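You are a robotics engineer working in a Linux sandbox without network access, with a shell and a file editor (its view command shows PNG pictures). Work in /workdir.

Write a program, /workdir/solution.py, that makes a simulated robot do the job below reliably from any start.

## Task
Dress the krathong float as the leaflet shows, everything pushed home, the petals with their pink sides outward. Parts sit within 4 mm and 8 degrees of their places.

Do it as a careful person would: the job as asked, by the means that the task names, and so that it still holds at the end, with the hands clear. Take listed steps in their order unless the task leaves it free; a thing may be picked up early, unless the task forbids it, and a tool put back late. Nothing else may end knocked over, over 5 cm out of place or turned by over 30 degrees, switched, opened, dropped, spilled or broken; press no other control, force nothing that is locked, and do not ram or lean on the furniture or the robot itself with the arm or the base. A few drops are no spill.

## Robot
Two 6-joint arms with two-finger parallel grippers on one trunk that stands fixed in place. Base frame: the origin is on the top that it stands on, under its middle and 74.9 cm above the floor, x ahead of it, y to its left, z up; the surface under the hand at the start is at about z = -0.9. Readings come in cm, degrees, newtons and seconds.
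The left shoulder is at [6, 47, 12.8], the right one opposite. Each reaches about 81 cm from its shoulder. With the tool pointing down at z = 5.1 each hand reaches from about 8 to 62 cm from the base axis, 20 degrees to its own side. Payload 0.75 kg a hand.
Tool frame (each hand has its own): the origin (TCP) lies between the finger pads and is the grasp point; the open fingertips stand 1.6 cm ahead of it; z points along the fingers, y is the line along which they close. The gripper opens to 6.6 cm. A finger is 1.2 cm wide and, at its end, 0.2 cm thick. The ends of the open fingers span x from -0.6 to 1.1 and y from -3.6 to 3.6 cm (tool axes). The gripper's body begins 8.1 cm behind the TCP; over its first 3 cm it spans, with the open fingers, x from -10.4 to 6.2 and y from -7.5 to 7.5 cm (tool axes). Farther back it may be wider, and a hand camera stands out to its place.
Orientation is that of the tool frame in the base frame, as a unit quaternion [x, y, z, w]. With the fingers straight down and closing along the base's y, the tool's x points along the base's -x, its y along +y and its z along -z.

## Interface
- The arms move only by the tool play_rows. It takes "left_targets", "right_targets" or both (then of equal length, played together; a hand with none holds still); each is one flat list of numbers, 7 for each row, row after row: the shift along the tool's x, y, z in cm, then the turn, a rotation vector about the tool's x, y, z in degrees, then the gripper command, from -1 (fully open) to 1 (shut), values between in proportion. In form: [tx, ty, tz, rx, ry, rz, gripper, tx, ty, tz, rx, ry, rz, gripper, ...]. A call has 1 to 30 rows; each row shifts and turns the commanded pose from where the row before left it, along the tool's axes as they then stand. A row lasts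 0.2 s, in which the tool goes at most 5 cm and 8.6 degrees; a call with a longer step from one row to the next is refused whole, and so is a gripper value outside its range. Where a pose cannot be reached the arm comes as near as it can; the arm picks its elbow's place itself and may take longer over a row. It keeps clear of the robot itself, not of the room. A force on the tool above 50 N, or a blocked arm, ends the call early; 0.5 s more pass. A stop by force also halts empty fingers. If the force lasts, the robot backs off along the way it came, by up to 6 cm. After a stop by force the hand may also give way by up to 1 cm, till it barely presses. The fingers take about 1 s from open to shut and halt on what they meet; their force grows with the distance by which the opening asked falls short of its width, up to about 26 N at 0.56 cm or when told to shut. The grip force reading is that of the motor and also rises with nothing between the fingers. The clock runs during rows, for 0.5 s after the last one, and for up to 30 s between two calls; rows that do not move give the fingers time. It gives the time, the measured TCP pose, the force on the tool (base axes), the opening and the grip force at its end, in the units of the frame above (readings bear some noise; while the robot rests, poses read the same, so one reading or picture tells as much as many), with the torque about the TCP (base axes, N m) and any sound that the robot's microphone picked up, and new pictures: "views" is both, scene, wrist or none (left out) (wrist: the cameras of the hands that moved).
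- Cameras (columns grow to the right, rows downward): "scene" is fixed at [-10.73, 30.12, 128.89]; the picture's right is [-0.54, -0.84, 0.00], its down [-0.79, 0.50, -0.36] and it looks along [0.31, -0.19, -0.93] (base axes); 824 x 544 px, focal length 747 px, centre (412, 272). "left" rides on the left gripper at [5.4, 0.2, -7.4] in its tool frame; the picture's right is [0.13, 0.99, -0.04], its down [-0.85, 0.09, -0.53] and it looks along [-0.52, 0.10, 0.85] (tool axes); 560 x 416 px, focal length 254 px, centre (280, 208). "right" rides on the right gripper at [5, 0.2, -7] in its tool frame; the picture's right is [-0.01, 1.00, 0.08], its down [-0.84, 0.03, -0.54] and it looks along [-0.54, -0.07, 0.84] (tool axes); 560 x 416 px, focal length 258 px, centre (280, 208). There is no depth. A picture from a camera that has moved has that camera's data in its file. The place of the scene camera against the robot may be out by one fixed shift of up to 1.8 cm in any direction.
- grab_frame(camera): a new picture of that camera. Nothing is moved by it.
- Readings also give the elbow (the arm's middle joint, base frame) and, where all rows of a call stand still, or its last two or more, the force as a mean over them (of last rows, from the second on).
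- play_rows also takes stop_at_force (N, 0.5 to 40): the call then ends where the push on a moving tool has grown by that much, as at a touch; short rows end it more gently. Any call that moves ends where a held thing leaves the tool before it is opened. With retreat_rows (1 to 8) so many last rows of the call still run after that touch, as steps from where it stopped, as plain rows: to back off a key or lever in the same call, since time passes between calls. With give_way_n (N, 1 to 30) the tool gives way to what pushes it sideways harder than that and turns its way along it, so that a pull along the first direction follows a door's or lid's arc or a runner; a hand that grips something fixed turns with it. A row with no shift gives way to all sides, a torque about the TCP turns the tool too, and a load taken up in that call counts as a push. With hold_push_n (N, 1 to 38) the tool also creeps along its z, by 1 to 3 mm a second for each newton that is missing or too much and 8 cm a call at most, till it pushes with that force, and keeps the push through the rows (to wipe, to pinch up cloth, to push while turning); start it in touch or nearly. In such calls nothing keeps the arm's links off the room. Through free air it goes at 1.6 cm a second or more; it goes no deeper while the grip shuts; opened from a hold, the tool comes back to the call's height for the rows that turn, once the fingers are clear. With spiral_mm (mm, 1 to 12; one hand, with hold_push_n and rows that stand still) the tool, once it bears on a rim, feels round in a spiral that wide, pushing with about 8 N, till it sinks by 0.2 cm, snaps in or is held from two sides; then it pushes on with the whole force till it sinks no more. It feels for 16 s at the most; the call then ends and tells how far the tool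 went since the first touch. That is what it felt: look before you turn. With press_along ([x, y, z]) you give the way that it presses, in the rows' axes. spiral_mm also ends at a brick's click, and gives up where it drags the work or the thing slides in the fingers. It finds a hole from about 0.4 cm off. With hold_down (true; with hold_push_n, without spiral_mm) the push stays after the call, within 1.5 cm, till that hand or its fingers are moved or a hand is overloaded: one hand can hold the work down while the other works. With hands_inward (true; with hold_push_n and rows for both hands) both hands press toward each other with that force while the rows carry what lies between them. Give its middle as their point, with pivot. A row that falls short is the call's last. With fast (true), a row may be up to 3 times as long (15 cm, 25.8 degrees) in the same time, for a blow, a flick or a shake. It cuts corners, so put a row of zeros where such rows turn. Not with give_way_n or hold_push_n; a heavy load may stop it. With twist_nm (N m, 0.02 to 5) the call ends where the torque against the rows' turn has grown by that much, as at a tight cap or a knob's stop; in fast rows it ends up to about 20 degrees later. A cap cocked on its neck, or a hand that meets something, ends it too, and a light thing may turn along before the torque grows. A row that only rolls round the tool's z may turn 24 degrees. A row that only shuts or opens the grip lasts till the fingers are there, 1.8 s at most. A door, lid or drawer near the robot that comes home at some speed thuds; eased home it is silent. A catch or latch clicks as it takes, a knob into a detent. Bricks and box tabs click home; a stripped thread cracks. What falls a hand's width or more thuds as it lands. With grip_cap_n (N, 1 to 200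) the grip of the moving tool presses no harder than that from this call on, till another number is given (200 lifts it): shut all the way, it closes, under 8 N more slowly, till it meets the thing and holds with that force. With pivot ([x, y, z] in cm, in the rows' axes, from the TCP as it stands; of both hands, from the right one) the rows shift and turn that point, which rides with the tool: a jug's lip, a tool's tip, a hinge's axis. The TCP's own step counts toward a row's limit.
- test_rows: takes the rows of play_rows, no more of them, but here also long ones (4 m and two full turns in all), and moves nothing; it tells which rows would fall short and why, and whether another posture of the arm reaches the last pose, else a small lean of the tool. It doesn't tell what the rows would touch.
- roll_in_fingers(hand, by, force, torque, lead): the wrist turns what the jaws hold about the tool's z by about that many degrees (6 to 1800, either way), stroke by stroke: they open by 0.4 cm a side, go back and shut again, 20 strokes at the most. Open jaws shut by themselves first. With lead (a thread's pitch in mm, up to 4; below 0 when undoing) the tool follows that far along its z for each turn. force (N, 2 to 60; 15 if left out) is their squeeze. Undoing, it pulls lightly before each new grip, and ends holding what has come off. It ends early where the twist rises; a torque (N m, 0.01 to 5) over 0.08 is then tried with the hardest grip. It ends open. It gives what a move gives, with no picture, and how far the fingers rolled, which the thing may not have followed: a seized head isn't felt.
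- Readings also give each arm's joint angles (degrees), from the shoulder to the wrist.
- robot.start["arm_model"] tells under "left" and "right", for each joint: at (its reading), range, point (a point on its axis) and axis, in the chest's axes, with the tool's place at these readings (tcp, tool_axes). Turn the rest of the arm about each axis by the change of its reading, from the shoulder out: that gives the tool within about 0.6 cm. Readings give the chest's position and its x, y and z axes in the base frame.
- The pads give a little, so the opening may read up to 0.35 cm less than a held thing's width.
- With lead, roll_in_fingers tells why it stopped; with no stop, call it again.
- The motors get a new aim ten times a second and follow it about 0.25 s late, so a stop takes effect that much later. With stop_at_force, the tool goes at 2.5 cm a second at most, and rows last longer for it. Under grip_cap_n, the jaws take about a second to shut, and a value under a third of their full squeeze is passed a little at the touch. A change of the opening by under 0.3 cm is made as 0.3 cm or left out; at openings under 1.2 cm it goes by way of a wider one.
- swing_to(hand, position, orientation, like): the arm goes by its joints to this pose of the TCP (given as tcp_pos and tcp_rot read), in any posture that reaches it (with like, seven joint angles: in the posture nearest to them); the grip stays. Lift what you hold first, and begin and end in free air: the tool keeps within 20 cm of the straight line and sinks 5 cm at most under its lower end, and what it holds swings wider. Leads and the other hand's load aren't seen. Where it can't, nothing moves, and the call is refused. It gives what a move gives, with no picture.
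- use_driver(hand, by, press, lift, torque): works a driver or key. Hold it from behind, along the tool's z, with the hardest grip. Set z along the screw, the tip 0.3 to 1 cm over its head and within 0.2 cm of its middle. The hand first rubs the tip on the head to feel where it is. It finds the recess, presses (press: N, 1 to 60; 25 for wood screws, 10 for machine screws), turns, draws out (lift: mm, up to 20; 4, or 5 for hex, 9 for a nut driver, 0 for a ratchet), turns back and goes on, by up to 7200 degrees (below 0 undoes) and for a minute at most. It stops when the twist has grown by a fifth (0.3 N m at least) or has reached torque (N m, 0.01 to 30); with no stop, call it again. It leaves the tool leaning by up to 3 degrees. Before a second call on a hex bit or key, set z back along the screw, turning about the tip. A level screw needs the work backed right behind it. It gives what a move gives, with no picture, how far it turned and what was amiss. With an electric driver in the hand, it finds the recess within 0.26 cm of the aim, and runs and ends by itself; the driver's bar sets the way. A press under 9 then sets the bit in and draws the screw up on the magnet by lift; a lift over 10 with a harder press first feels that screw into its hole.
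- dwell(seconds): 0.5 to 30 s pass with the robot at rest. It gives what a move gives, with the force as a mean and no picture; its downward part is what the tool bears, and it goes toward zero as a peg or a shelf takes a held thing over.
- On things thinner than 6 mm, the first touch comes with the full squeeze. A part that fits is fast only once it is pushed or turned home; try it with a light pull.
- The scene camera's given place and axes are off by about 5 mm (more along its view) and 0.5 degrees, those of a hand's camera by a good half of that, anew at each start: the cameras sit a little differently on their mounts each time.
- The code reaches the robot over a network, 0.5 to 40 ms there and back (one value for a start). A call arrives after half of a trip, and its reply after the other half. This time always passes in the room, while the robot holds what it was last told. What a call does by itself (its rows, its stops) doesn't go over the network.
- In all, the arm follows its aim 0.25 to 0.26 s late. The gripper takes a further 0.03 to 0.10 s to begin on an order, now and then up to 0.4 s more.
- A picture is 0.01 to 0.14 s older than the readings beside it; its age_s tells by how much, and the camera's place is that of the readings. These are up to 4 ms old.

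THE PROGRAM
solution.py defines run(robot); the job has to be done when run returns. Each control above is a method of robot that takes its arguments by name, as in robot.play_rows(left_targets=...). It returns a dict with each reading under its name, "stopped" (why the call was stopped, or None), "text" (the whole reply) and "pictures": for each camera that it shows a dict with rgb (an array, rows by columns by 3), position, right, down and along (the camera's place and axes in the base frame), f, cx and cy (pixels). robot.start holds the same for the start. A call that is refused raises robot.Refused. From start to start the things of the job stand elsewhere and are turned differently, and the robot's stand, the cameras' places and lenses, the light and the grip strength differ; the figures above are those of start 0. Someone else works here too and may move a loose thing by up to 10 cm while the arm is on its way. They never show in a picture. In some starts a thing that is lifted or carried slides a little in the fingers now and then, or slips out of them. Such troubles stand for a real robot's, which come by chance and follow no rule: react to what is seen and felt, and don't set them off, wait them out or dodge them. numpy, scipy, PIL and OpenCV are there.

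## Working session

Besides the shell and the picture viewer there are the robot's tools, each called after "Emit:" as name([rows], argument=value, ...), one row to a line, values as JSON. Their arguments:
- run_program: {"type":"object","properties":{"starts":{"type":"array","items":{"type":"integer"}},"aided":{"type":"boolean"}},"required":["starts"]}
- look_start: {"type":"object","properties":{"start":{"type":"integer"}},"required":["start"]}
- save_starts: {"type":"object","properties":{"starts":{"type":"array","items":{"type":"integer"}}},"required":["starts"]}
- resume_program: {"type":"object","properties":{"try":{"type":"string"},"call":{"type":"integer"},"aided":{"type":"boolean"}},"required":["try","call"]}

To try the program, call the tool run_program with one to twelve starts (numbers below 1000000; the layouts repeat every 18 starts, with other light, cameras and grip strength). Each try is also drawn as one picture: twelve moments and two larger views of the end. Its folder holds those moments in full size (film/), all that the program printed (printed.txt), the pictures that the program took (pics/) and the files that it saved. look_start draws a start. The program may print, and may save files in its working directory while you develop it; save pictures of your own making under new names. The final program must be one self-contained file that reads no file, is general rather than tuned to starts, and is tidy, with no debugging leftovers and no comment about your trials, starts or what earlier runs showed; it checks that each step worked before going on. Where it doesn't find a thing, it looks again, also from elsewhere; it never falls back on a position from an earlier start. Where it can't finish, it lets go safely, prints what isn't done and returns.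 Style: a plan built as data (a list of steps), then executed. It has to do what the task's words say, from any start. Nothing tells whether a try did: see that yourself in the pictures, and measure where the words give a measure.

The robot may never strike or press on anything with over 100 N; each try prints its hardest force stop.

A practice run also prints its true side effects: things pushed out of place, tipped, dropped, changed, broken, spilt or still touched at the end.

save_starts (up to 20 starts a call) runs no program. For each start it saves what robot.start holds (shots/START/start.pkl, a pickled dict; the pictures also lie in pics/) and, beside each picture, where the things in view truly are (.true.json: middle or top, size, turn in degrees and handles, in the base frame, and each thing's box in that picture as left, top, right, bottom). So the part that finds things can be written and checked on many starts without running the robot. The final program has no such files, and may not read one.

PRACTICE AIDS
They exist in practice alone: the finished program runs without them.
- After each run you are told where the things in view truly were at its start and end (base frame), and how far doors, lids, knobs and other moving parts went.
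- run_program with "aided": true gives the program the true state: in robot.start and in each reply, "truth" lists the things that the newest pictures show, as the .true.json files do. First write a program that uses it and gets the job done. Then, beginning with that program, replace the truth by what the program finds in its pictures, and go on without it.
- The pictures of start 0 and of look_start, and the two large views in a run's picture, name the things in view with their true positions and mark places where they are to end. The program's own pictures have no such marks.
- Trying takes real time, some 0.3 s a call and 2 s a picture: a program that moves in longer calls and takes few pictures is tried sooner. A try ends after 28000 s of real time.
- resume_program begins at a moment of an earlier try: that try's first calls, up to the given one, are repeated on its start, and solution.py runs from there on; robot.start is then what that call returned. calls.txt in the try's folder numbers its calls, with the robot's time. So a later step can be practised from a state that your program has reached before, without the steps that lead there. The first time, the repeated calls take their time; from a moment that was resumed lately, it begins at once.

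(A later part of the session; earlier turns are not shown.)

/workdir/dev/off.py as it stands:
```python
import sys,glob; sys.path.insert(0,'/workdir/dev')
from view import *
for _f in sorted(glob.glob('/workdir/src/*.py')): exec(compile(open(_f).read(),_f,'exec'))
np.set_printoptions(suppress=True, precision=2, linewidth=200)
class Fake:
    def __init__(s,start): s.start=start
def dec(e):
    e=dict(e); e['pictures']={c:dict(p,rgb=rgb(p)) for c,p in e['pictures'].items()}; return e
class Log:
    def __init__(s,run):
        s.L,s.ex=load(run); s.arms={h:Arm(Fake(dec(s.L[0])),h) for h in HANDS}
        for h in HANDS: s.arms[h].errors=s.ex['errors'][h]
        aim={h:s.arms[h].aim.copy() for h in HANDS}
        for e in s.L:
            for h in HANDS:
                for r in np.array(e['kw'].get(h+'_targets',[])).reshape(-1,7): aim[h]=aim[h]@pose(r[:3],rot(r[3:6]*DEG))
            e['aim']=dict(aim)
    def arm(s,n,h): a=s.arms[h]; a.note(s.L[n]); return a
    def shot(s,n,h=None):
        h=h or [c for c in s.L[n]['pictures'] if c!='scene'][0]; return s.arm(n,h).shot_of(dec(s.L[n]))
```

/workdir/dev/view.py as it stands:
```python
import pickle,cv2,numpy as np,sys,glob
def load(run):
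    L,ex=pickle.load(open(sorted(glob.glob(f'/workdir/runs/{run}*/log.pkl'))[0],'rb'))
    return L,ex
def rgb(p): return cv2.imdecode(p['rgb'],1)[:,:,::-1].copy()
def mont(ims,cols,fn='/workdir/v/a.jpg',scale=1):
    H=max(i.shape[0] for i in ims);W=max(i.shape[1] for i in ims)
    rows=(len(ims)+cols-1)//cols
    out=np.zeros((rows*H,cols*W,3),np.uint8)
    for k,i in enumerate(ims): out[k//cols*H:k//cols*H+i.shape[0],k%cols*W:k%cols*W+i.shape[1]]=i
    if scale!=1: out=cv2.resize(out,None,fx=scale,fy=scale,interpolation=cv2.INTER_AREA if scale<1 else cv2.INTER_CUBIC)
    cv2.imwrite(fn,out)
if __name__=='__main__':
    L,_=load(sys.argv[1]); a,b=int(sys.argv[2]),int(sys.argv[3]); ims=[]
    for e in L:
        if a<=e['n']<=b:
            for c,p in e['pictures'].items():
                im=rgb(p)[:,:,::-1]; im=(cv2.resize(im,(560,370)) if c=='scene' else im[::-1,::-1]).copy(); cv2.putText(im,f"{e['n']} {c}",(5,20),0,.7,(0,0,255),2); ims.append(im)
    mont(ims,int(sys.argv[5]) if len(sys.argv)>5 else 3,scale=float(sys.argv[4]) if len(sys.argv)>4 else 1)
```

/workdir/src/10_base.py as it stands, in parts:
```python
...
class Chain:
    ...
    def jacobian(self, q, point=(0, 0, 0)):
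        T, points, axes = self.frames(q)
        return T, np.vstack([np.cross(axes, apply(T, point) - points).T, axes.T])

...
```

Emit:
run_program(starts=[0], aided=true)

```text
start 0: the program ran to its end; ended at 137 s after 184 calls; force stops 0; side effects: none; picture: runs/010_start0/film.png
truly, at the start (base frame, cm): banana trunk float middle [35.9, 0.9, 1.1], turned -88.0 degrees; marigold middle [26.1, -19.3, 2.4], turned -30.0 degrees; marigold middle [26.8, -26.7, 2.4], turned -40.0 degrees; marigold middle [27.4, -34.2, 2.4], turned 15.0 degrees; marigold middle [33.4, -22.2, 2.4], turned -160.0 degrees; marigold middle [34.1, -30.1, 2.4], turned -44.0 degrees; folded leaf petal middle [18.6, 32.6, 4.8], turned -80.0 degrees; folded leaf petal middle [20.6, 21.8, 4.8], turned -80.0 degrees; folded leaf petal middle [26.1, 33.9, 4.8], turned -80.0 degrees; folded leaf petal middle [28.0, 23.1, 4.8], turned -80.0 degrees; folded leaf petal middle [33.5, 35.3, 4.8], turned -80.0 degrees; folded leaf petal middle [35.5, 24.5, 4.8], turned -80.0 degrees; folded leaf petal middle [41.0, 36.6, 4.8], turned -80.0 degrees; folded leaf petal middle [42.9, 25.8, 4.8], turned -80.0 degrees; yellow candle middle [41.2, -25.5, 4.9], turned -156.0 degrees; incense stick middle [48.0, -17.0, 8.1], turned -85.0 degrees
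truly, at the end (base frame, cm): banana trunk float middle [35.9, 0.9, 1.1], turned -88.0 degrees; marigold middle [26.1, -19.3, 2.4], turned -30.0 degrees; marigold middle [26.8, -26.7, 2.4], turned -40.0 degrees; marigold middle [27.4, -34.2, 2.4], turned 15.0 degrees; marigold middle [33.4, -22.2, 2.4], turned -160.0 degrees; folded leaf petal middle [18.6, 32.6, 4.8], turned -80.0 degrees; folded leaf petal middle [20.6, 21.8, 4.8], turned -80.0 degrees; folded leaf petal middle [26.1, 33.9, 4.8], turned -80.0 degrees; folded leaf petal middle [28.0, 23.1, 4.8], turned -80.0 degrees; folded leaf petal middle [33.5, 35.3, 4.8], turned -80.0 degrees; folded leaf petal middle [35.5, 24.5, 4.8], turned -80.0 degrees; folded leaf petal middle [41.0, 36.6, 4.8], turned -80.0 degrees; folded leaf petal middle [42.9, 25.8, 4.8], turned -80.0 degrees; yellow candle middle [41.2, -25.5, 4.9], turned -156.0 degrees; incense stick middle [48.0, -17.0, 8.1], turned -85.0 degrees; incense stick middle [48.5, -24.7, 8.1], turned -85.0 degrees
.59] lag [ 0.03  2.08  0.56  0.13  0.31 -0.18] [ 0.4  3.  -2.6] 
pl 181 5 -1 dq [ 0.    0.01 -0.01  0.   -0.01  0.  ] lag [ 0.03  2.08  0.55  0.13  0.3  -0.03] [ 0.8  2.2 -2.3] 
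pl 182 5 -1 dq [-0.    0.01 -0.02 -0.16  0.01  0.03] lag [ 0.03  2.09  0.53 -0.04  0.31  0.15] [ 2.1  0.8 -2.2] 
pl 183 5 -1 dq [0. 0. 0. 0. 0. 0.] lag [ 0.03  2.09  0.53 -0.04  0.31  0.3 ] [ 2.1  2.4 -1.6] 
pl 184 5 -1 dq [ 0.01 -0.01  0.03  0.09 -0.19 -0.59] lag [ 0.03  2.08  0.56  0.06  0.12 -0.14] [ 1.2  3.3 -2.7]
```

```bash
cd /workdir && head -22 runs/010_start0/printed.txt | cut -c1-250; grep "^sw\|^pl" runs/010_start0/printed.txt | tr -s ' ' | sed 's/0\.\([0-9]\)/.\1/g' | cut -c1-130 | awk 'NR<=62 || (NR>90 && NR<=140)'
```

```text
(0.7, 0.8)
time: 8.3
left_tcp_pos: [22.28, 23.93, 24.64]
left_tcp_rot: [0.493, 0.863, -0.022, 0.107]
left_contact_force: [3.3, -5.4, 2.9]
left_wrist_torque: [0.16, 0.18, 0.01]
left_grip_width: 6.59
left_grasp_force: 0.0
left_joint angles: [57.2, -22.4, 0.0, 109.9, -3.4, 80.5, -2.1]
left_elbow: [2.8, 52.0, 42.8]
right_tcp_pos: [32.36, -2.32, 13.26]
right_tcp_rot: [-0.489, 0.833, 0.104, 0.238]
right_contact_force: [-4.1, -7.0, -0.7]
right_wrist_torque: [0.14, -0.04, 0.04]
right_grip_width: 6.59
right_grasp_force: 0.0
right_joint angles: [60.8, 15.0, 0.0, 93.9, -5.3, 41.4, 3.0]
right_elbow: [12.57, -35.2, 40.19]
chest position: [-0.02, -0.01, 12.8]
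chest axes: [[1.0, 0.0, 0.0], [0.0, 1.0, 0.0], [0.0, 0.0, 1.0]]
sw 5 0 1 dq [ 0.03  0.14 -0.06 -0.05  0.01  0.07] lag [-0.1   0.29  0.64 -0.37  0.08  0.41] [-4.9 -9.2 -1.4] (0.8, 0.5)
sw 6 0 1 dq [ 0.06  0.02 -0.01 -0.    0.01 -0.27] lag [-0.1   0.31  0.63 -0.37  0.09  0.14] [-3.2 -4.2  0.9] (0.7, 0.5)
sw 5 0 1 dq [ .03 .14 -.06 -.05 .01 .07] lag [-.1 .29 .64 -.37 .08 .41] [-4.9 -9.2 -1.4] (.8, .5)
sw 6 0 1 dq [ .06 .02 -.01 -0. .01 -.27] lag [-.1 .31 .63 -.37 .09 .14] [-3.2 -4.2 .9] (.7, .5)
sw 7 0 1 dq [0. 0. 0. 0. 0. 0.] lag [-.16 .31 .63 -.37 .09 .14] [-2.5 -4.9 .3] (.7, .5)
sw 8 0 1 dq [ .14 -.03 .01 -.01 .02 -.01] lag [-.08 .28 .65 -.38 .11 .13] [-2.2 -5.5 .2] (.7, .5)
sw 9 0 1 dq [0. 0. 0. 0. 0. 0.] lag [-.14 .28 .65 -.38 .11 .13] [-2.7 -4.5 .2] (.7, .5)
sw 10 0 1 dq [ .15 -.01 .02 .03 0. .19] lag [-.05 .27 .67 -.35 .11 .32] [-2.2 -4.5 -.8] (.7, .5)
sw 11 0 -1 dq [0. 0. 0. 0. 0. 0.] lag [ .01 .27 .67 -.35 .11 .32] [-1.6 -4.8 .5] (.7, .7)
sw 12 0 -1 dq [0. 0. 0. 0. 0. 0.] lag [ .07 .27 .67 -.35 .11 .32] [-2.6 -4.7 -.3] (.7, .5)
sw 13 0 -1 dq [-0. .01 .01 -.02 -.01 -.07] lag [ .12 .28 .68 -.37 .1 .25] [-2.6 -3.4 -.1] (.8, .5)
sw 14 0 -1 dq [0. 0. 0. 0. 0. 0.] lag [ .18 .28 .68 -.37 .1 .25] [-2. -3.4 0. ] (.7, .5)
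sw 15 0 -1 dq [-.01 -0. 0. .01 -.01 -.13] lag [ .24 .27 .68 -.36 .1 .12] [-3.1 -3.5 .5] (.7, .5)
sw 16 0 -1 dq [0. 0. 0. 0. 0. 0.] lag [ .3 .27 .68 -.36 .1 .12] [-2.5 -3.7 1. ] (.7, .5)
sw 17 0 -1 dq [-.22 0. -.01 .34 -.08 -.15] lag [ .14 .28 .67 -.02 .02 -.03] [-3. -4.1 -.4] (.7, .5)
sw 18 0 -1 dq [-.01 -0. 0. .01 -0. -.01] lag [ .19 .28 .67 -.01 .02 -.04] [-1.3 -4.2 1.2] (.7, .5)
sw 19 1 1 dq [-.12 .03 -.04 .07 -.03 -.02] lag [ .07 .11 .64 .06 -.01 -.06] [-1.5 -2.8 1.9] (.7, .7)
sw 20 1 1 dq [ 0. .3 .02 0. -.18 -.02] lag [ .07 .21 .66 .06 -.18 -.08] [-2.6 -5.7 -.6] (.7, .5)
sw 21 1 1 dq [ .01 .13 -.01 -.01 0. 0. ] lag [ .08 .14 .65 .05 -.18 -.08] [-2.5 -3.2 2.3] (.7, .5)
sw 22 1 1 dq [-.01 .21 .01 .02 -.01 -.05] lag [ .07 .15 .65 .07 -.19 -.13] [-4.2 -5.6 -.8] (.8, .5)
sw 23 1 1 dq [ .01 .21 -.01 -.03 -.01 -.03] lag [ .08 .16 .65 .05 -.21 -.16] [-3.5 -6.3 -.8] (.7, .5)
sw 24 1 1 dq [ .01 .13 .04 .02 .04 -.1 ] lag [ .09 .09 .68 .06 -.17 -.26] [-3.6 -4.9 .2] (.7, .5)
sw 25 1 -1 dq [-0. .03 -0. -0. .01 -0. ] lag [ .09 .31 .68 .06 -.17 -.26] [-3.9 -5.7 -1. ] (.7, .5)
sw 26 1 -1 dq [-.02 -.01 -.07 0. .35 -.01] lag [ .07 .5 .61 .06 .19 -.26] [-5. -8.1 -2.1] (.7, .5)
sw 27 1 -1 dq [ .01 .02 -.06 -.3 .05 .6 ] lag [ .08 .72 .56 -.23 .24 .33] [-2.6 -4.7 -.2] (.7, .7)
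sw 28 1 -1 dq [-0. 0. -0. -.04 -.01 -0. ] lag [ .08 .92 .55 -.28 .23 .33] [-3.2 -5.9 -2.7] (.7, .5)
sw 29 1 -1 dq [-0. -.01 -.02 -.04 -.09 .02] lag [ .08 1.11 .53 -.32 .14 .35] [ .1 -.4 -.1] (.7, .5)
sw 30 1 -1 dq [0. 0. 0. 0. 0. 0.] lag [ .08 1.31 .53 -.32 .14 .35] [ .6 -1.6 -3. ] (.8, .8)
sw 31 1 -1 dq [-.01 .01 -0. .45 .05 -.35] lag [.07 1.52 .53 .13 .19 0. ] [-.6 -.2 -2.9] (.7, .6)
sw 32 1 -1 dq [ .01 -0. 0. -.08 -.09 .02] lag [.08 1.72 .53 .05 .09 .02] [ 2.6 4. -1.5] (.7, .6)
sw 33 1 -1 dq [0. 0. 0. 0. 0. 0.] lag [.08 1.92 .53 .05 .09 .02] [ 1.2 1.9 -3. ] (.7, .6)
sw 34 1 -1 dq [-.01 -0. .02 -.1 .02 .01] lag [ .07 2.12 .55 -.05 .11 .04] [ 3.4 5.5 -2.3] (.7, .6)
sw 35 1 -1 dq [ 0. -0. .01 -.07 0. .02] lag [ .07 2.31 .55 -.11 .12 .06] [ 2.8 4.3 -2.9] (.7, .8)
sw 36 1 -1 dq [-.01 -.11 -.02 -0. .17 -0. ] lag [ .06 2.4 .53 -.12 .29 .05] [ .5 1.1 -5. ] (.7, .6)
sw 37 1 -1 dq [ .01 -.23 .02 .28 -.15 -.21] lag [ .08 2.37 .55 .16 .14 -.15] [ 3. 4.5 -2.2] (.8, .6)
sw 38 1 -1 dq [ .01 -.2 .01 .07 -.06 -.02] lag [ .09 2.36 .56 .24 .08 -.17] [ 1.1 2.6 -4.4] (.7, .6)
sw 39 2 1 dq [0. 0. 0. 0. 0. 0.] lag [ .09 2.36 .44 .24 .08 -.17] [ 1.3 4.6 -3.1] (.7, .6)
sw 40 2 1 dq [-.03 -.06 -.05 -.01 .02 -.01] lag [ .06 2.31 .27 .23 .1 -.18] [ 3.5 9.1 -1.1] (.7, .6)
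sw 41 2 1 dq [ .01 -.12 .08 .03 -.07 -.08] lag [ .06 2.18 .23 .26 .03 -.26] [ 4.1 7.2 -.9] (.7, .6)
sw 42 2 1 dq [ .01 .01 -.01 -.09 .01 .02] lag [ .07 2.19 .1 .17 .04 -.24] [ 4.3 7.9 -.8] (.7, .6)
sw 43 2 1 dq [-0. .01 .26 -.04 -.06 .06] lag [ .07 2.2 .23 .12 -.02 -.19] [ 5.6 9.4 -.1] (.7, .8)
sw 44 2 1 dq [-.01 .01 .14 -0. -.17 -0. ] lag [ .06 2.21 .25 .12 -.19 -.19] [5.3 9.4 .7] (.8, .8)
sw 45 2 -1 dq [0. 0. 0. 0. 0. 0.] lag [ .06 2.21 .37 .12 -.19 -.19] [ 5.5 11.1 -.4] (.7, .6)
sw 46 2 -1 dq [0. 0. 0. 0. 0. 0.] lag [ .06 2.21 .49 .12 -.19 -.19] [ 2.1 4.4 -3.6] (.7, .6)
sw 47 2 -1 dq [-.01 0. -.01 .04 .1 -.07] lag [ .05 2.21 .6 .16 -.1 -.26] [ 1.1 3. -2.9] (.7, .6)
sw 48 2 -1 dq [ .02 -.01 .01 -.01 .21 0. ] lag [ .07 2.2 .73 .15 .12 -.26] [ .2 0. -5.1] (.7, .6)
sw 49 2 -1 dq [-.01 .01 -.16 -0. .09 -0. ] lag [ .06 2.21 .69 .15 .2 -.26] [-.6 -.2 -4.8] (.7, .6)
sw 50 2 -1 dq [-.02 -.02 -.19 -.09 -.24 -0. ] lag [ .04 2.19 .62 .06 -.04 -.26] [ 2.4 4.4 -1.7] (.7, .6)
sw 51 2 -1 dq [-0. .02 -.01 -.09 -.09 .12] lag [ .04 2.21 .73 -.04 -.13 -.14] [ 2.1 3.6 -3.1] (.8, .8)
sw 52 2 -1 dq [-.01 -.01 -.13 -0. .07 -0. ] lag [ .03 2.2 .73 -.04 -.06 -.15] [-.3 .4 -5.1] (.7, .6)
sw 53 3 1 dq [ 0. -.01 -0. -0. 0. -0. ] lag [ .03 2.19 .73 -.19 -.05 -.15] [ .2 -.1 -4.2] (.7, .5)
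sw 54 3 1 dq [ .01 -0. .01 -.02 -.01 .36] lag [ .04 2.19 .73 -.36 -.07 .21] [ 2.4 4.6 -2.5] (.7, .8)
sw 55 3 1 dq [ 0. .01 -.01 .23 .01 -.05] lag [ .04 2.2 .73 -.28 -.06 .16] [ 2.6 4.8 -2.5] (.7, .6)
sw 56 3 1 dq [0. 0. 0. 0. 0. 0.] lag [ .04 2.2 .73 -.43 -.06 .16] [ 2.6 5. -2.3] (.7, .6)
sw 57 3 1 dq [ 0. .02 -.01 .26 -0. -.02] lag [ .05 2.22 .71 -.32 -.06 .13] [ 2.2 4.9 -2.7] (.7, .5)
sw 58 3 1 dq [ .01 -0. -0. .22 -0. -.01] lag [ .06 2.21 .71 -.25 -.06 .12] [ 1.7 4.7 -2.8] (.7, .6)
sw 59 3 -1 dq [-.02 -.03 .03 .08 -0. .01] lag [ .04 2.18 .74 -.02 -.06 .13] [ 2.7 4.5 -3. ] (.7, .8)
sw 60 3 -1 dq [ 0. -0. 0. -.06 0. -.08] lag [ .04 2.18 .74 .07 -.06 .05] [ 2.4 4.3 -3.1] (.8, .6)
sw 61 3 -1 dq [ 0. -0. 0. -.01 -.01 -.02] lag [ .04 2.18 .75 .21 -.07 .03] [ 1.8 4.1 -2.1] (.7, .6)
sw 62 3 -1 dq [0. 0. 0. 0. 0. 0.] lag [ .04 2.18 .75 .36 -.07 .03] [ 2.6 3.9 -2.2] (.7, .6)
sw 63 3 -1 dq [ .03 .01 -0. -.81 0. .21] lag [ .07 2.19 .74 -.3 -.06 .24] [ 3. 3.9 -2.4] (.7, .6)
sw 64 3 -1 dq [-.01 -0. 0. -.01 -0. .1 ] lag [ .06 2.18 .75 -.16 -.06 .33] [ 1.5 3.5 -2.7] (.7, .6)
sw 65 3 -1 dq [0. 0. 0. 0. 0. 0.] lag [ .06 2.18 .75 -.01 -.06 .33] [ 1.3 3.7 -3. ] (.7, .8)
sw 66 3 -1 dq [0. 0. 0. 0. 0. 0.] lag [ .06 2.18 .75 .14 -.06 .33] [ 2.5 3.4 -3.4] (.7, .6)
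pl 95 0 1 dq [-.01 .01 -.01 -.1 .01 .01] lag [-.01 2.2 .49 .05 .42 -.05] [ .2 -.2 -5. ] 
pl 96 0 1 dq [0. 0. 0. 0. 0. 0.] lag [-.07 2.2 .49 .05 .42 -.05] [ 0. -.6 -4. ] 
pl 97 0 1 dq [ .01 -.01 .02 -.1 -.04 .16] lag [-.12 2.19 .51 -.05 .38 .11] [ .9 -.3 -4.1] 
pl 98 0 1 dq [ .07 -.01 .02 -.09 -.06 .23] lag [-.11 2.18 .53 -.13 .32 .34] [ 4.2 4.7 -2.1] 
pl 99 0 1 dq [ .14 .02 -.03 -.01 -.02 -.01] lag [-.03 2.2 .49 -.14 .31 .33] [ 2.7 4.2 -1.6] 
pl 100 0 1 dq [ .02 -.01 .01 .02 -.04 .01] lag [-.07 2.19 .51 -.12 .27 .33] [ 3.1 3.9 -1.5] 
pl 101 0 -1 dq [ .01 .01 -.01 -.03 .06 -.1 ] lag [ 0. 2.2 .5 -.15 .33 .23] [ 2.3 3.7 -2.3] 
pl 102 0 -1 dq [-0. -.01 .01 0. -.03 -.19] lag [ .06 2.19 .5 -.15 .3 .05] [ 1.5 4.7 -1.9] 
pl 103 0 -1 dq [0. 0. 0. 0. 0. 0.] lag [ .12 2.19 .5 -.15 .3 .05] [ 1.2 4.8 -2.2] 
pl 104 0 -1 dq [-0. -0. 0. .02 -0. -.19] lag [ .17 2.19 .51 -.13 .3 -.14] [ 1.8 5.2 -1.8] 
pl 105 0 -1 dq [-.14 -.01 .01 .09 -.08 .09] lag [ .09 2.18 .52 -.03 .22 -.05] [ 2.4 5.4 -2.2] 
pl 106 0 -1 dq [ 0. 0. -0. -.01 .01 .09] lag [ .16 2.18 .51 -.05 .22 .04] [ 2.5 4.4 -1.3] 
pl 107 0 -1 dq [0. 0. 0. 0. 0. 0.] lag [ .22 2.18 .51 -.05 .22 .04] [ 2.2 5.2 -2.4] 
pl 108 0 -1 dq [-.14 .03 -.01 .08 -.02 0. ] lag [.14 2.21 .5 .03 .2 .04] [ 2.1 4.3 -2.5] 
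pl 109 1 1 dq [ .01 -.01 .01 .03 -.3 .01] lag [ .15 2. .52 .06 -.1 .05] [ 2.9 6.2 -2. ] 
pl 110 1 1 dq [-0. -.01 -.01 -.01 .19 -0. ] lag [.15 1.79 .51 .05 .09 .05] [-.3 -1.7 -3.3] 
pl 111 1 1 dq [ .01 -.03 .03 0. .02 0. ] lag [.16 1.56 .54 .05 .11 .05] [-.4 .9 -2.3] 
pl 112 1 1 dq [-0. .01 -.01 -.02 -.17 -0. ] lag [ .16 1.37 .53 .03 -.06 .05] [ 2.6 2.7 -.2] 
pl 113 1 1 dq [-0. 0. -.01 .02 .1 -0. ] lag [.15 1.17 .52 .05 .03 .05] [-2.1 -2.9 -2.2] 
pl 114 1 1 dq [ .01 -0. .01 0. 0. 0. ] lag [.16 .97 .53 .05 .04 .05] [-1.8 -2.2 -.8] 
pl 115 1 -1 dq [0. 0. 0. 0. 0. 0.] lag [.16 1.17 .53 .05 .04 .05] [-1.6 -3.1 -2.7] 
pl 116 1 -1 dq [-.01 .01 -.02 .02 .06 -.07] lag [ .15 1.38 .51 .07 .1 -.02] [-.3 -.3 -1. ] 
pl 117 1 -1 dq [0. 0. 0. 0. 0. 0.] lag [ .15 1.58 .51 .07 .1 -.02] [-1.4 -1.6 -3.2] 
pl 118 1 -1 dq [ 0. 0. .01 -.02 0. .07] lag [.15 1.78 .52 .05 .1 .05] [ .6 3.3 -.5] 
pl 119 1 -1 dq [0. 0. 0. 0. 0. 0.] lag [.15 1.98 .52 .05 .1 .05] [-.4 .9 -3.7] 
pl 120 1 -1 dq [-0. -.02 -.04 -.02 .08 -.03] lag [.15 2.16 .49 .03 .18 .01] [ 2.5 5.4 -1.8] 
pl 121 1 -1 dq [-.01 -0. 0. -.02 -.1 -0. ] lag [.14 2.35 .49 .01 .08 .01] [ 1.2 2.2 -4. ] 
pl 122 1 -1 dq [ .01 -.09 -.04 -.01 .21 -0. ] lag [.15 2.46 .45 0. .29 .01] [ .6 1.9 -4.5] 
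pl 123 1 -1 dq [ .01 -.29 -.06 -.16 -.06 .02] lag [ .16 2.36 .39 -.16 .23 .03] [ 3.4 5.5 -1.9] 
pl 124 1 -1 dq [ 0. -.16 -.01 -.02 -.02 -.02] lag [ .17 2.41 .39 -.18 .21 .01] [ 2.1 3. -3.7] 
pl 125 1 -1 dq [-.07 -.21 .02 .32 .01 -.18] lag [ .1 2.4 .41 .15 .21 -.17] [ 2.9 6. -2. ] 
pl 126 1 -1 dq [-.05 -.34 .03 .13 -.29 -.08] lag [ .05 2.26 .43 .28 -.08 -.26] [ 3.2 6.6 -3. ] 
pl 127 1 -1 dq [ .01 -.12 -.03 .06 .29 -.12] lag [ .06 2.34 .41 .34 .22 -.38] [ 1.1 3.5 -4.7] 
pl 128 1 -1 dq [-0. -.12 -.01 -.07 .01 .05] lag [ .06 2.42 .4 .27 .23 -.33] [ 1.1 2.6 -3.8] 
pl 129 2 1 dq [0. 0. 0. 0. 0. 0.] lag [ .06 2.42 .28 .27 .23 -.33] [ 1.4 1.6 -4.3] 
pl 130 2 1 dq [-.02 -.16 .03 .01 -0. -.01] lag [ .03 2.26 .19 .28 .22 -.34] [ 4.3 7.9 -.7] 
pl 131 2 1 dq [-0. -.1 .2 -.03 -.21 -.02] lag [ .03 2.16 .27 .25 .02 -.36] [5.6 9.6 1. ] 
pl 132 2 1 dq [ .04 -.01 .23 .01 -.23 .01] lag [ .06 2.15 .38 .26 -.22 -.34] [ 6.4 1.9 .3] 
pl 133 2 1 dq [-.03 -.05 .23 -.01 -.19 -0. ] lag [ .03 2.09 .5 .25 -.4 -.35] [ 6.2 9.5 -.1] 
pl 134 2 1 dq [ 0. -.02 -.02 -.41 .6 .6 ] lag [ .03 2.07 .36 -.16 .2 .25] [ 3.6 5.3 -2.3] 
pl 135 2 -1 dq [0. 0. 0. 0. 0. 0.] lag [ .03 2.07 .48 -.16 .2 .25] [ 1.4 3.5 -1.7] 
pl 136 2 -1 dq [ 0. -.01 -0. -0. 0. -0. ] lag [ .03 2.07 .6 -.16 .2 .25] [-.1 -.5 -4.7] 
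pl 137 2 -1 dq [ 0. .01 -.01 -.11 .02 -.01] lag [ .04 2.07 .71 -.27 .22 .23] [ 2. 1.6 -3.1] 
pl 138 2 -1 dq [ .01 0. -.17 -.09 0. .15] lag [ .05 2.07 .66 -.36 .22 .38] [ .6 -1.9 -3.8] 
pl 139 2 -1 dq [-.02 .01 -.21 .02 .17 -.01] lag [ .03 2.09 .57 -.33 .39 .38] [-.2 -.7 -5. ] 
pl 140 2 -1 dq [-0. .01 -.31 -.02 .13 -.01] lag [ .03 2.09 .38 -.35 .52 .37] [-1.1 -1.5 -4.3] 
pl 141 2 -1 dq [ .02 -.01 0. .31 -.11 -.52] lag [ .05 2.08 .5 -.04 .41 -.15] [ 1.9 2.1 -2. ] 
pl 142 2 -1 dq [-.01 .01 -.01 .06 -.01 -.02] lag [ .04 2.09 .61 .02 .41 -.17] [ 1.3 3. -2.9] 
pl 143 3 1 dq [0. 0. 0. 0. 0. 0.] lag [ .04 2.09 .61 -.13 .41 -.17] [ 1. 1. -4.3] 
pl 144 3 1 dq [ .01 -.02 0. .21 -.03 0. ] lag [ .05 2.07 .61 -.07 .38 -.17] [ 1.1 2.6 -2.9] 
```

```bash
cd /workdir && cat > dev/a13.py <<'E'
exec(open('/workdir/dev/off.py').read())
g=Log('010'); h='right'
rows=[l.split() for l in open('runs/010_start0/printed.txt') if l[:3] in('sw ','pl ')]
R={}
for r in rows:
    n,j=int(r[1]),int(r[2]); q0=g.arm(n-1,h).q.copy(); A=g.arm(n,h); d=A.q-q0; d[j]=0
    for z in (0,5,12):
        T,J=A.chain.jacobian(A.q,A.read[:3,:3].T@[0,0,-z])
        R.setdefault((r[0],z),[]).append(np.hypot(*(J@d)[:2])*10)
for k,v in R.items(): print(k,np.percentile(v,[25,50,75,90,100]))
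E
python3 dev/a13.py
```

```text
('sw', 0) [0.   0.08 0.29 0.66 1.04]
('sw', 5) [0.   0.09 0.35 0.83 1.25]
('sw', 12) [0.   0.1  0.46 0.92 1.58]
('pl', 0) [0.   0.1  0.25 0.55 2.08]
('pl', 5) [0.   0.12 0.37 0.72 2.53]
('pl', 12) [0.   0.16 0.5  0.96 3.18]
```

```bash
cd /workdir && cat > dev/a14.py <<'E'
import cv2,numpy as np
im=cv2.imread('shots/9/pics/000_scene.png'); c=im[30:240,330:630]; 
im=cv2.imread('shots/8/pics/000_scene.png'); d=im[0:210,210:510]; 
im=cv2.imread('shots/6/pics/000_scene.png'); e=im[150:360,360:660]; 
im=cv2.imread('shots/11/pics/000_scene.png'); f=im[180:390,320:620]; 
cv2.imwrite('v/a.jpg',cv2.resize(np.vstack([np.hstack([c,d]),np.hstack([e,f])]),None,fx=2.5,fy=2.5,interpolation=cv2.INTER_CUBIC))
E
python3 dev/a14.py
```

```text
(no output)
```

View /workdir/v/a.jpg

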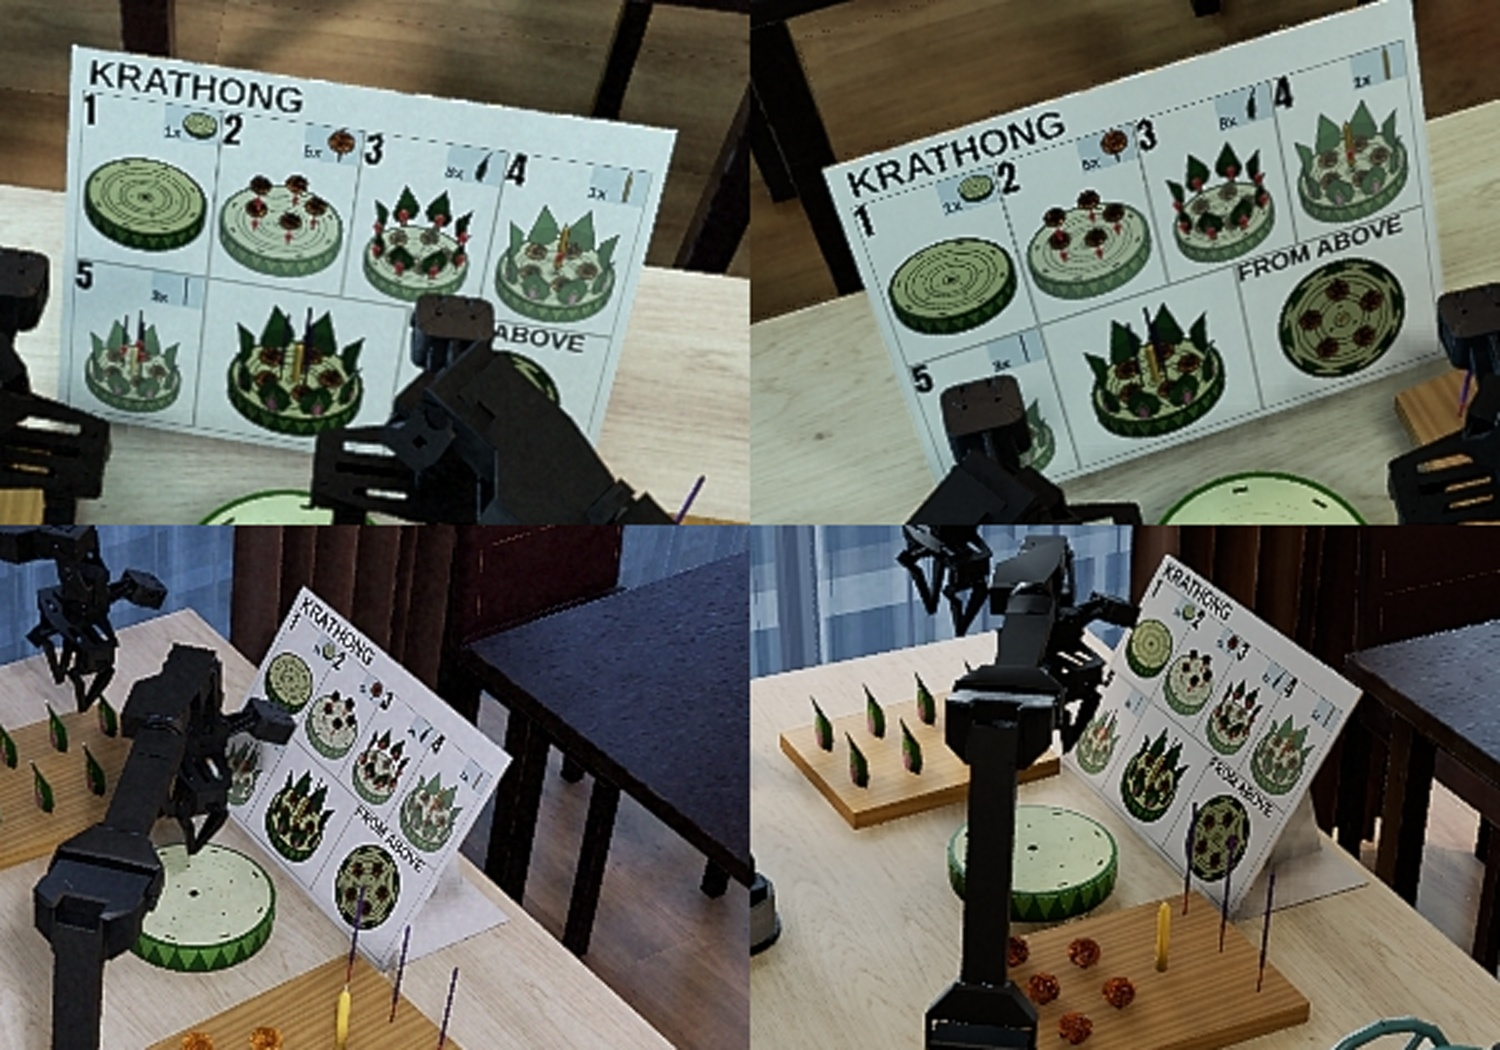

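```bash
cd /workdir && cat > dev/a15.py <<'E'
import cv2,numpy as np,json,pickle
from scipy.optimize import least_squares
np.set_printoptions(suppress=True,precision=1,linewidth=220)
def cam(s):
    p=pickle.load(open(f'shots/{s}/start.pkl','rb'))['pictures']['scene']; fl=[t for t in json.load(open(f'shots/{s}/pics/000_scene.true.json'))['things'] if 'float' in t['name']][0]
    R=np.array([p['right'],p['down'],p['along']]); 
    return (lambda P:(lambda l:l[:,:2]/l[:,2:]*p['f']+[p['cx']-.5,p['cy']-.5])((P-p['position'])@R.T)),fl,np.asarray(p['rgb'])
def pts(x,uv,z):
    X,Y,yaw,lean,W,H=x; yaw=np.radians(yaw); lean=np.radians(lean)
    r=np.array([np.sin(yaw),-np.cos(yaw),0]); u=np.array([np.cos(yaw)*np.sin(lean),np.sin(yaw)*np.sin(lean),np.cos(lean)])
    return np.array([X,Y,z])+np.outer((uv[:,0]-.5)*W,r)+np.outer((1-uv[:,1])*H,u)
pr,fl,im=cam(11); C=np.array([[0,0],[1,0],[1,1],[0,1.]]); px=np.array([[486,192],[564.8,246.8],[514,337.2],[443.2,278]])
f=least_squares(lambda x:(pr(pts(x,C,fl['foot_top_z'][0]))-px).ravel(),[48,-5,0,25,38,27]); print(f.x,f.fun); x0=f.x
def canon(pr,x,fl,im): return cv2.warpPerspective(im,cv2.getPerspectiveTransform(pr(pts(x,C,fl['foot_top_z'][0])).astype('f'),(C*[420,300]+100).astype('f')),(620,500))
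sift=cv2.SIFT_create(contrastThreshold=.02); mask=np.zeros((500,620),np.uint8); mask[100:400,100:520]=1
k0,d0=sift.detectAndCompute(canon(pr,x0,fl,im),mask)
for s in range(18):
    pr,fl,im=cam(s); g=x0.copy(); g[:2]=fl['centre'][0]+13,fl['centre'][1]
    Hm=cv2.getPerspectiveTransform((C*[420,300]+100).astype('f'),pr(pts(g,C,fl['foot_top_z'][0])).astype('f'))
    k,d=sift.detectAndCompute(canon(pr,g,fl,im),None); m=[a for a,b in cv2.BFMatcher().knnMatch(d0,d,k=2) if a.distance<.8*b.distance]
    A=np.array([k0[a.queryIdx].pt for a in m]); B=np.array([k[a.trainIdx].pt for a in m]); _,ok=cv2.findHomography(A,B,cv2.RANSAC,3); ok=ok.ravel()>0
    uv=(A[ok]-100)/[420,300]; px=cv2.perspectiveTransform(B[ok][None],Hm)[0]
    f=least_squares(lambda x:(pr(pts(np.r_[x,x0[3:]],uv,fl['foot_top_z'][0]))-px).ravel(),g[:3])
    print(s,ok.sum(),f.x,'rel',f.x[:2]-fl['centre'][:2],'rms',round(f.fun.std(),2))
E
python3 dev/a15.py
```

```text
[49.7 -7.2 -1.2 29.4 39.9 29.9] [-0.2  1.7  0.1 -1.5 -0.2  1.3  0.3 -1.5]
0 125 [49.6  3.   6.7] rel [13.7  2.1] rms 1.99
1 97 [50.2  1.5  5.1] rel [13.2  1.5] rms 1.73
2 120 [45.3 -2.9  6.2] rel [11.  -0.6] rms 0.64
3 145 [51.5 -0.1  8. ] rel [12.9  2.9] rms 1.34
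4 52 [49.1  0.6  5.7] rel [10.3  3.7] rms 1.95
5 139 [45.9 -2.  -1.7] rel [11.   2.7] rms 1.93
6 165 [52.6 -3.   8.9] rel [13.4  0.1] rms 0.28
7 136 [49.4 -2.4  1.8] rel [13.  -0.3] rms 1.09
8 151 [51.8 -1.   8.5] rel [13.   1.1] rms 1.25
9 120 [51.1 -5.7 -2. ] rel [14.4 -3. ] rms 1.6
10 99 [47.9 -5.   7. ] rel [14.6  0.7] rms 1.27
11 1464 [49.7 -7.2 -1.2] rel [14.3 -0.6] rms 0.03
12 128 [48.8  0.7 -2.4] rel [12.4  3.8] rms 1.39
13 157 [52.1 -5.2  7.6] rel [12.3 -2.9] rms 1.64
14 55 [48.5  3.4  4.4] rel [13.8  1.6] rms 2.48
15 133 [49.5 -5.   9.9] rel [9.6 2. ] rms 0.46
16 106 [51.5  2.6 -3. ] rel [10.9  4.1] rms 2.51
17 105 [46.2 -3.  -4.4] rel [ 9.7 -5.1] rms 0.38
```

```bash
cd /workdir && sed -i 's/np.r_\[x,x0\[3:\]\],uv,fl\[.foot_top_z.\]\[0\]))-px).ravel(),g\[:3\])/np.r_[x[:4],x0[4:]*x[4]\/10],uv,fl["foot_top_z"][0]))-px).ravel(),np.r_[g[:4],10])/' dev/a15.py && python3 dev/a15.py
```

```text
[49.7 -7.2 -1.2 29.4 39.9 29.9] [-0.2  1.7  0.1 -1.5 -0.2  1.3  0.3 -1.5]
0 125 [49.3  3.3  7.2 27.4 10.4] rel [13.4  2.4] rms 0.85
1 97 [50.2  1.5  4.9 26.4 10.3] rel [13.2  1.5] rms 0.55
2 120 [45.7 -2.9  6.6 29.4  9.8] rel [11.4 -0.6] rms 0.34
3 145 [51.6  0.2  8.2 26.5 10.2] rel [13.   3.2] rms 0.82
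4 52 [49.2  0.2  4.7 32.6 10. ] rel [10.4  3.3] rms 1.67
5 139 [46.3 -3.3 -2.6 31.3 10. ] rel [11.4  1.4] rms 1.56
6 165 [52.6 -3.   8.7 29.1 10. ] rel [13.4  0.1] rms 0.27
7 136 [49.6 -2.5  1.6 26.9 10.1] rel [13.2 -0.4] rms 0.51
8 151 [51.9 -0.8  8.7 26.7 10.2] rel [13.1  1.3] rms 0.69
9 120 [51.3 -5.7 -1.9 25.5 10.3] rel [14.6 -3. ] rms 0.49
10 99 [48.1 -5.1  7.  26.  10.2] rel [14.8  0.6] rms 0.53
11 1464 [49.7 -7.2 -1.2 29.4 10. ] rel [14.3 -0.6] rms 0.03
12 128 [48.5  0.8 -2.1 29.6 10.1] rel [12.1  3.9] rms 1.22
13 157 [52.  -5.   7.9 27.1 10.3] rel [12.2 -2.7] rms 0.88
14 55 [47.9  3.3  5.4 30.5 10.3] rel [13.2  1.5] rms 1.57
15 133 [49.7 -4.9 10.2 29.5  9.9] rel [9.8 2.1] rms 0.34
16 106 [52.1  0.6 -4.3 31.5  9.9] rel [11.5  2.1] rms 1.77
17 105 [46.6 -2.9 -4.1 29.2  9.9] rel [10.1 -5. ] rms 0.26
```

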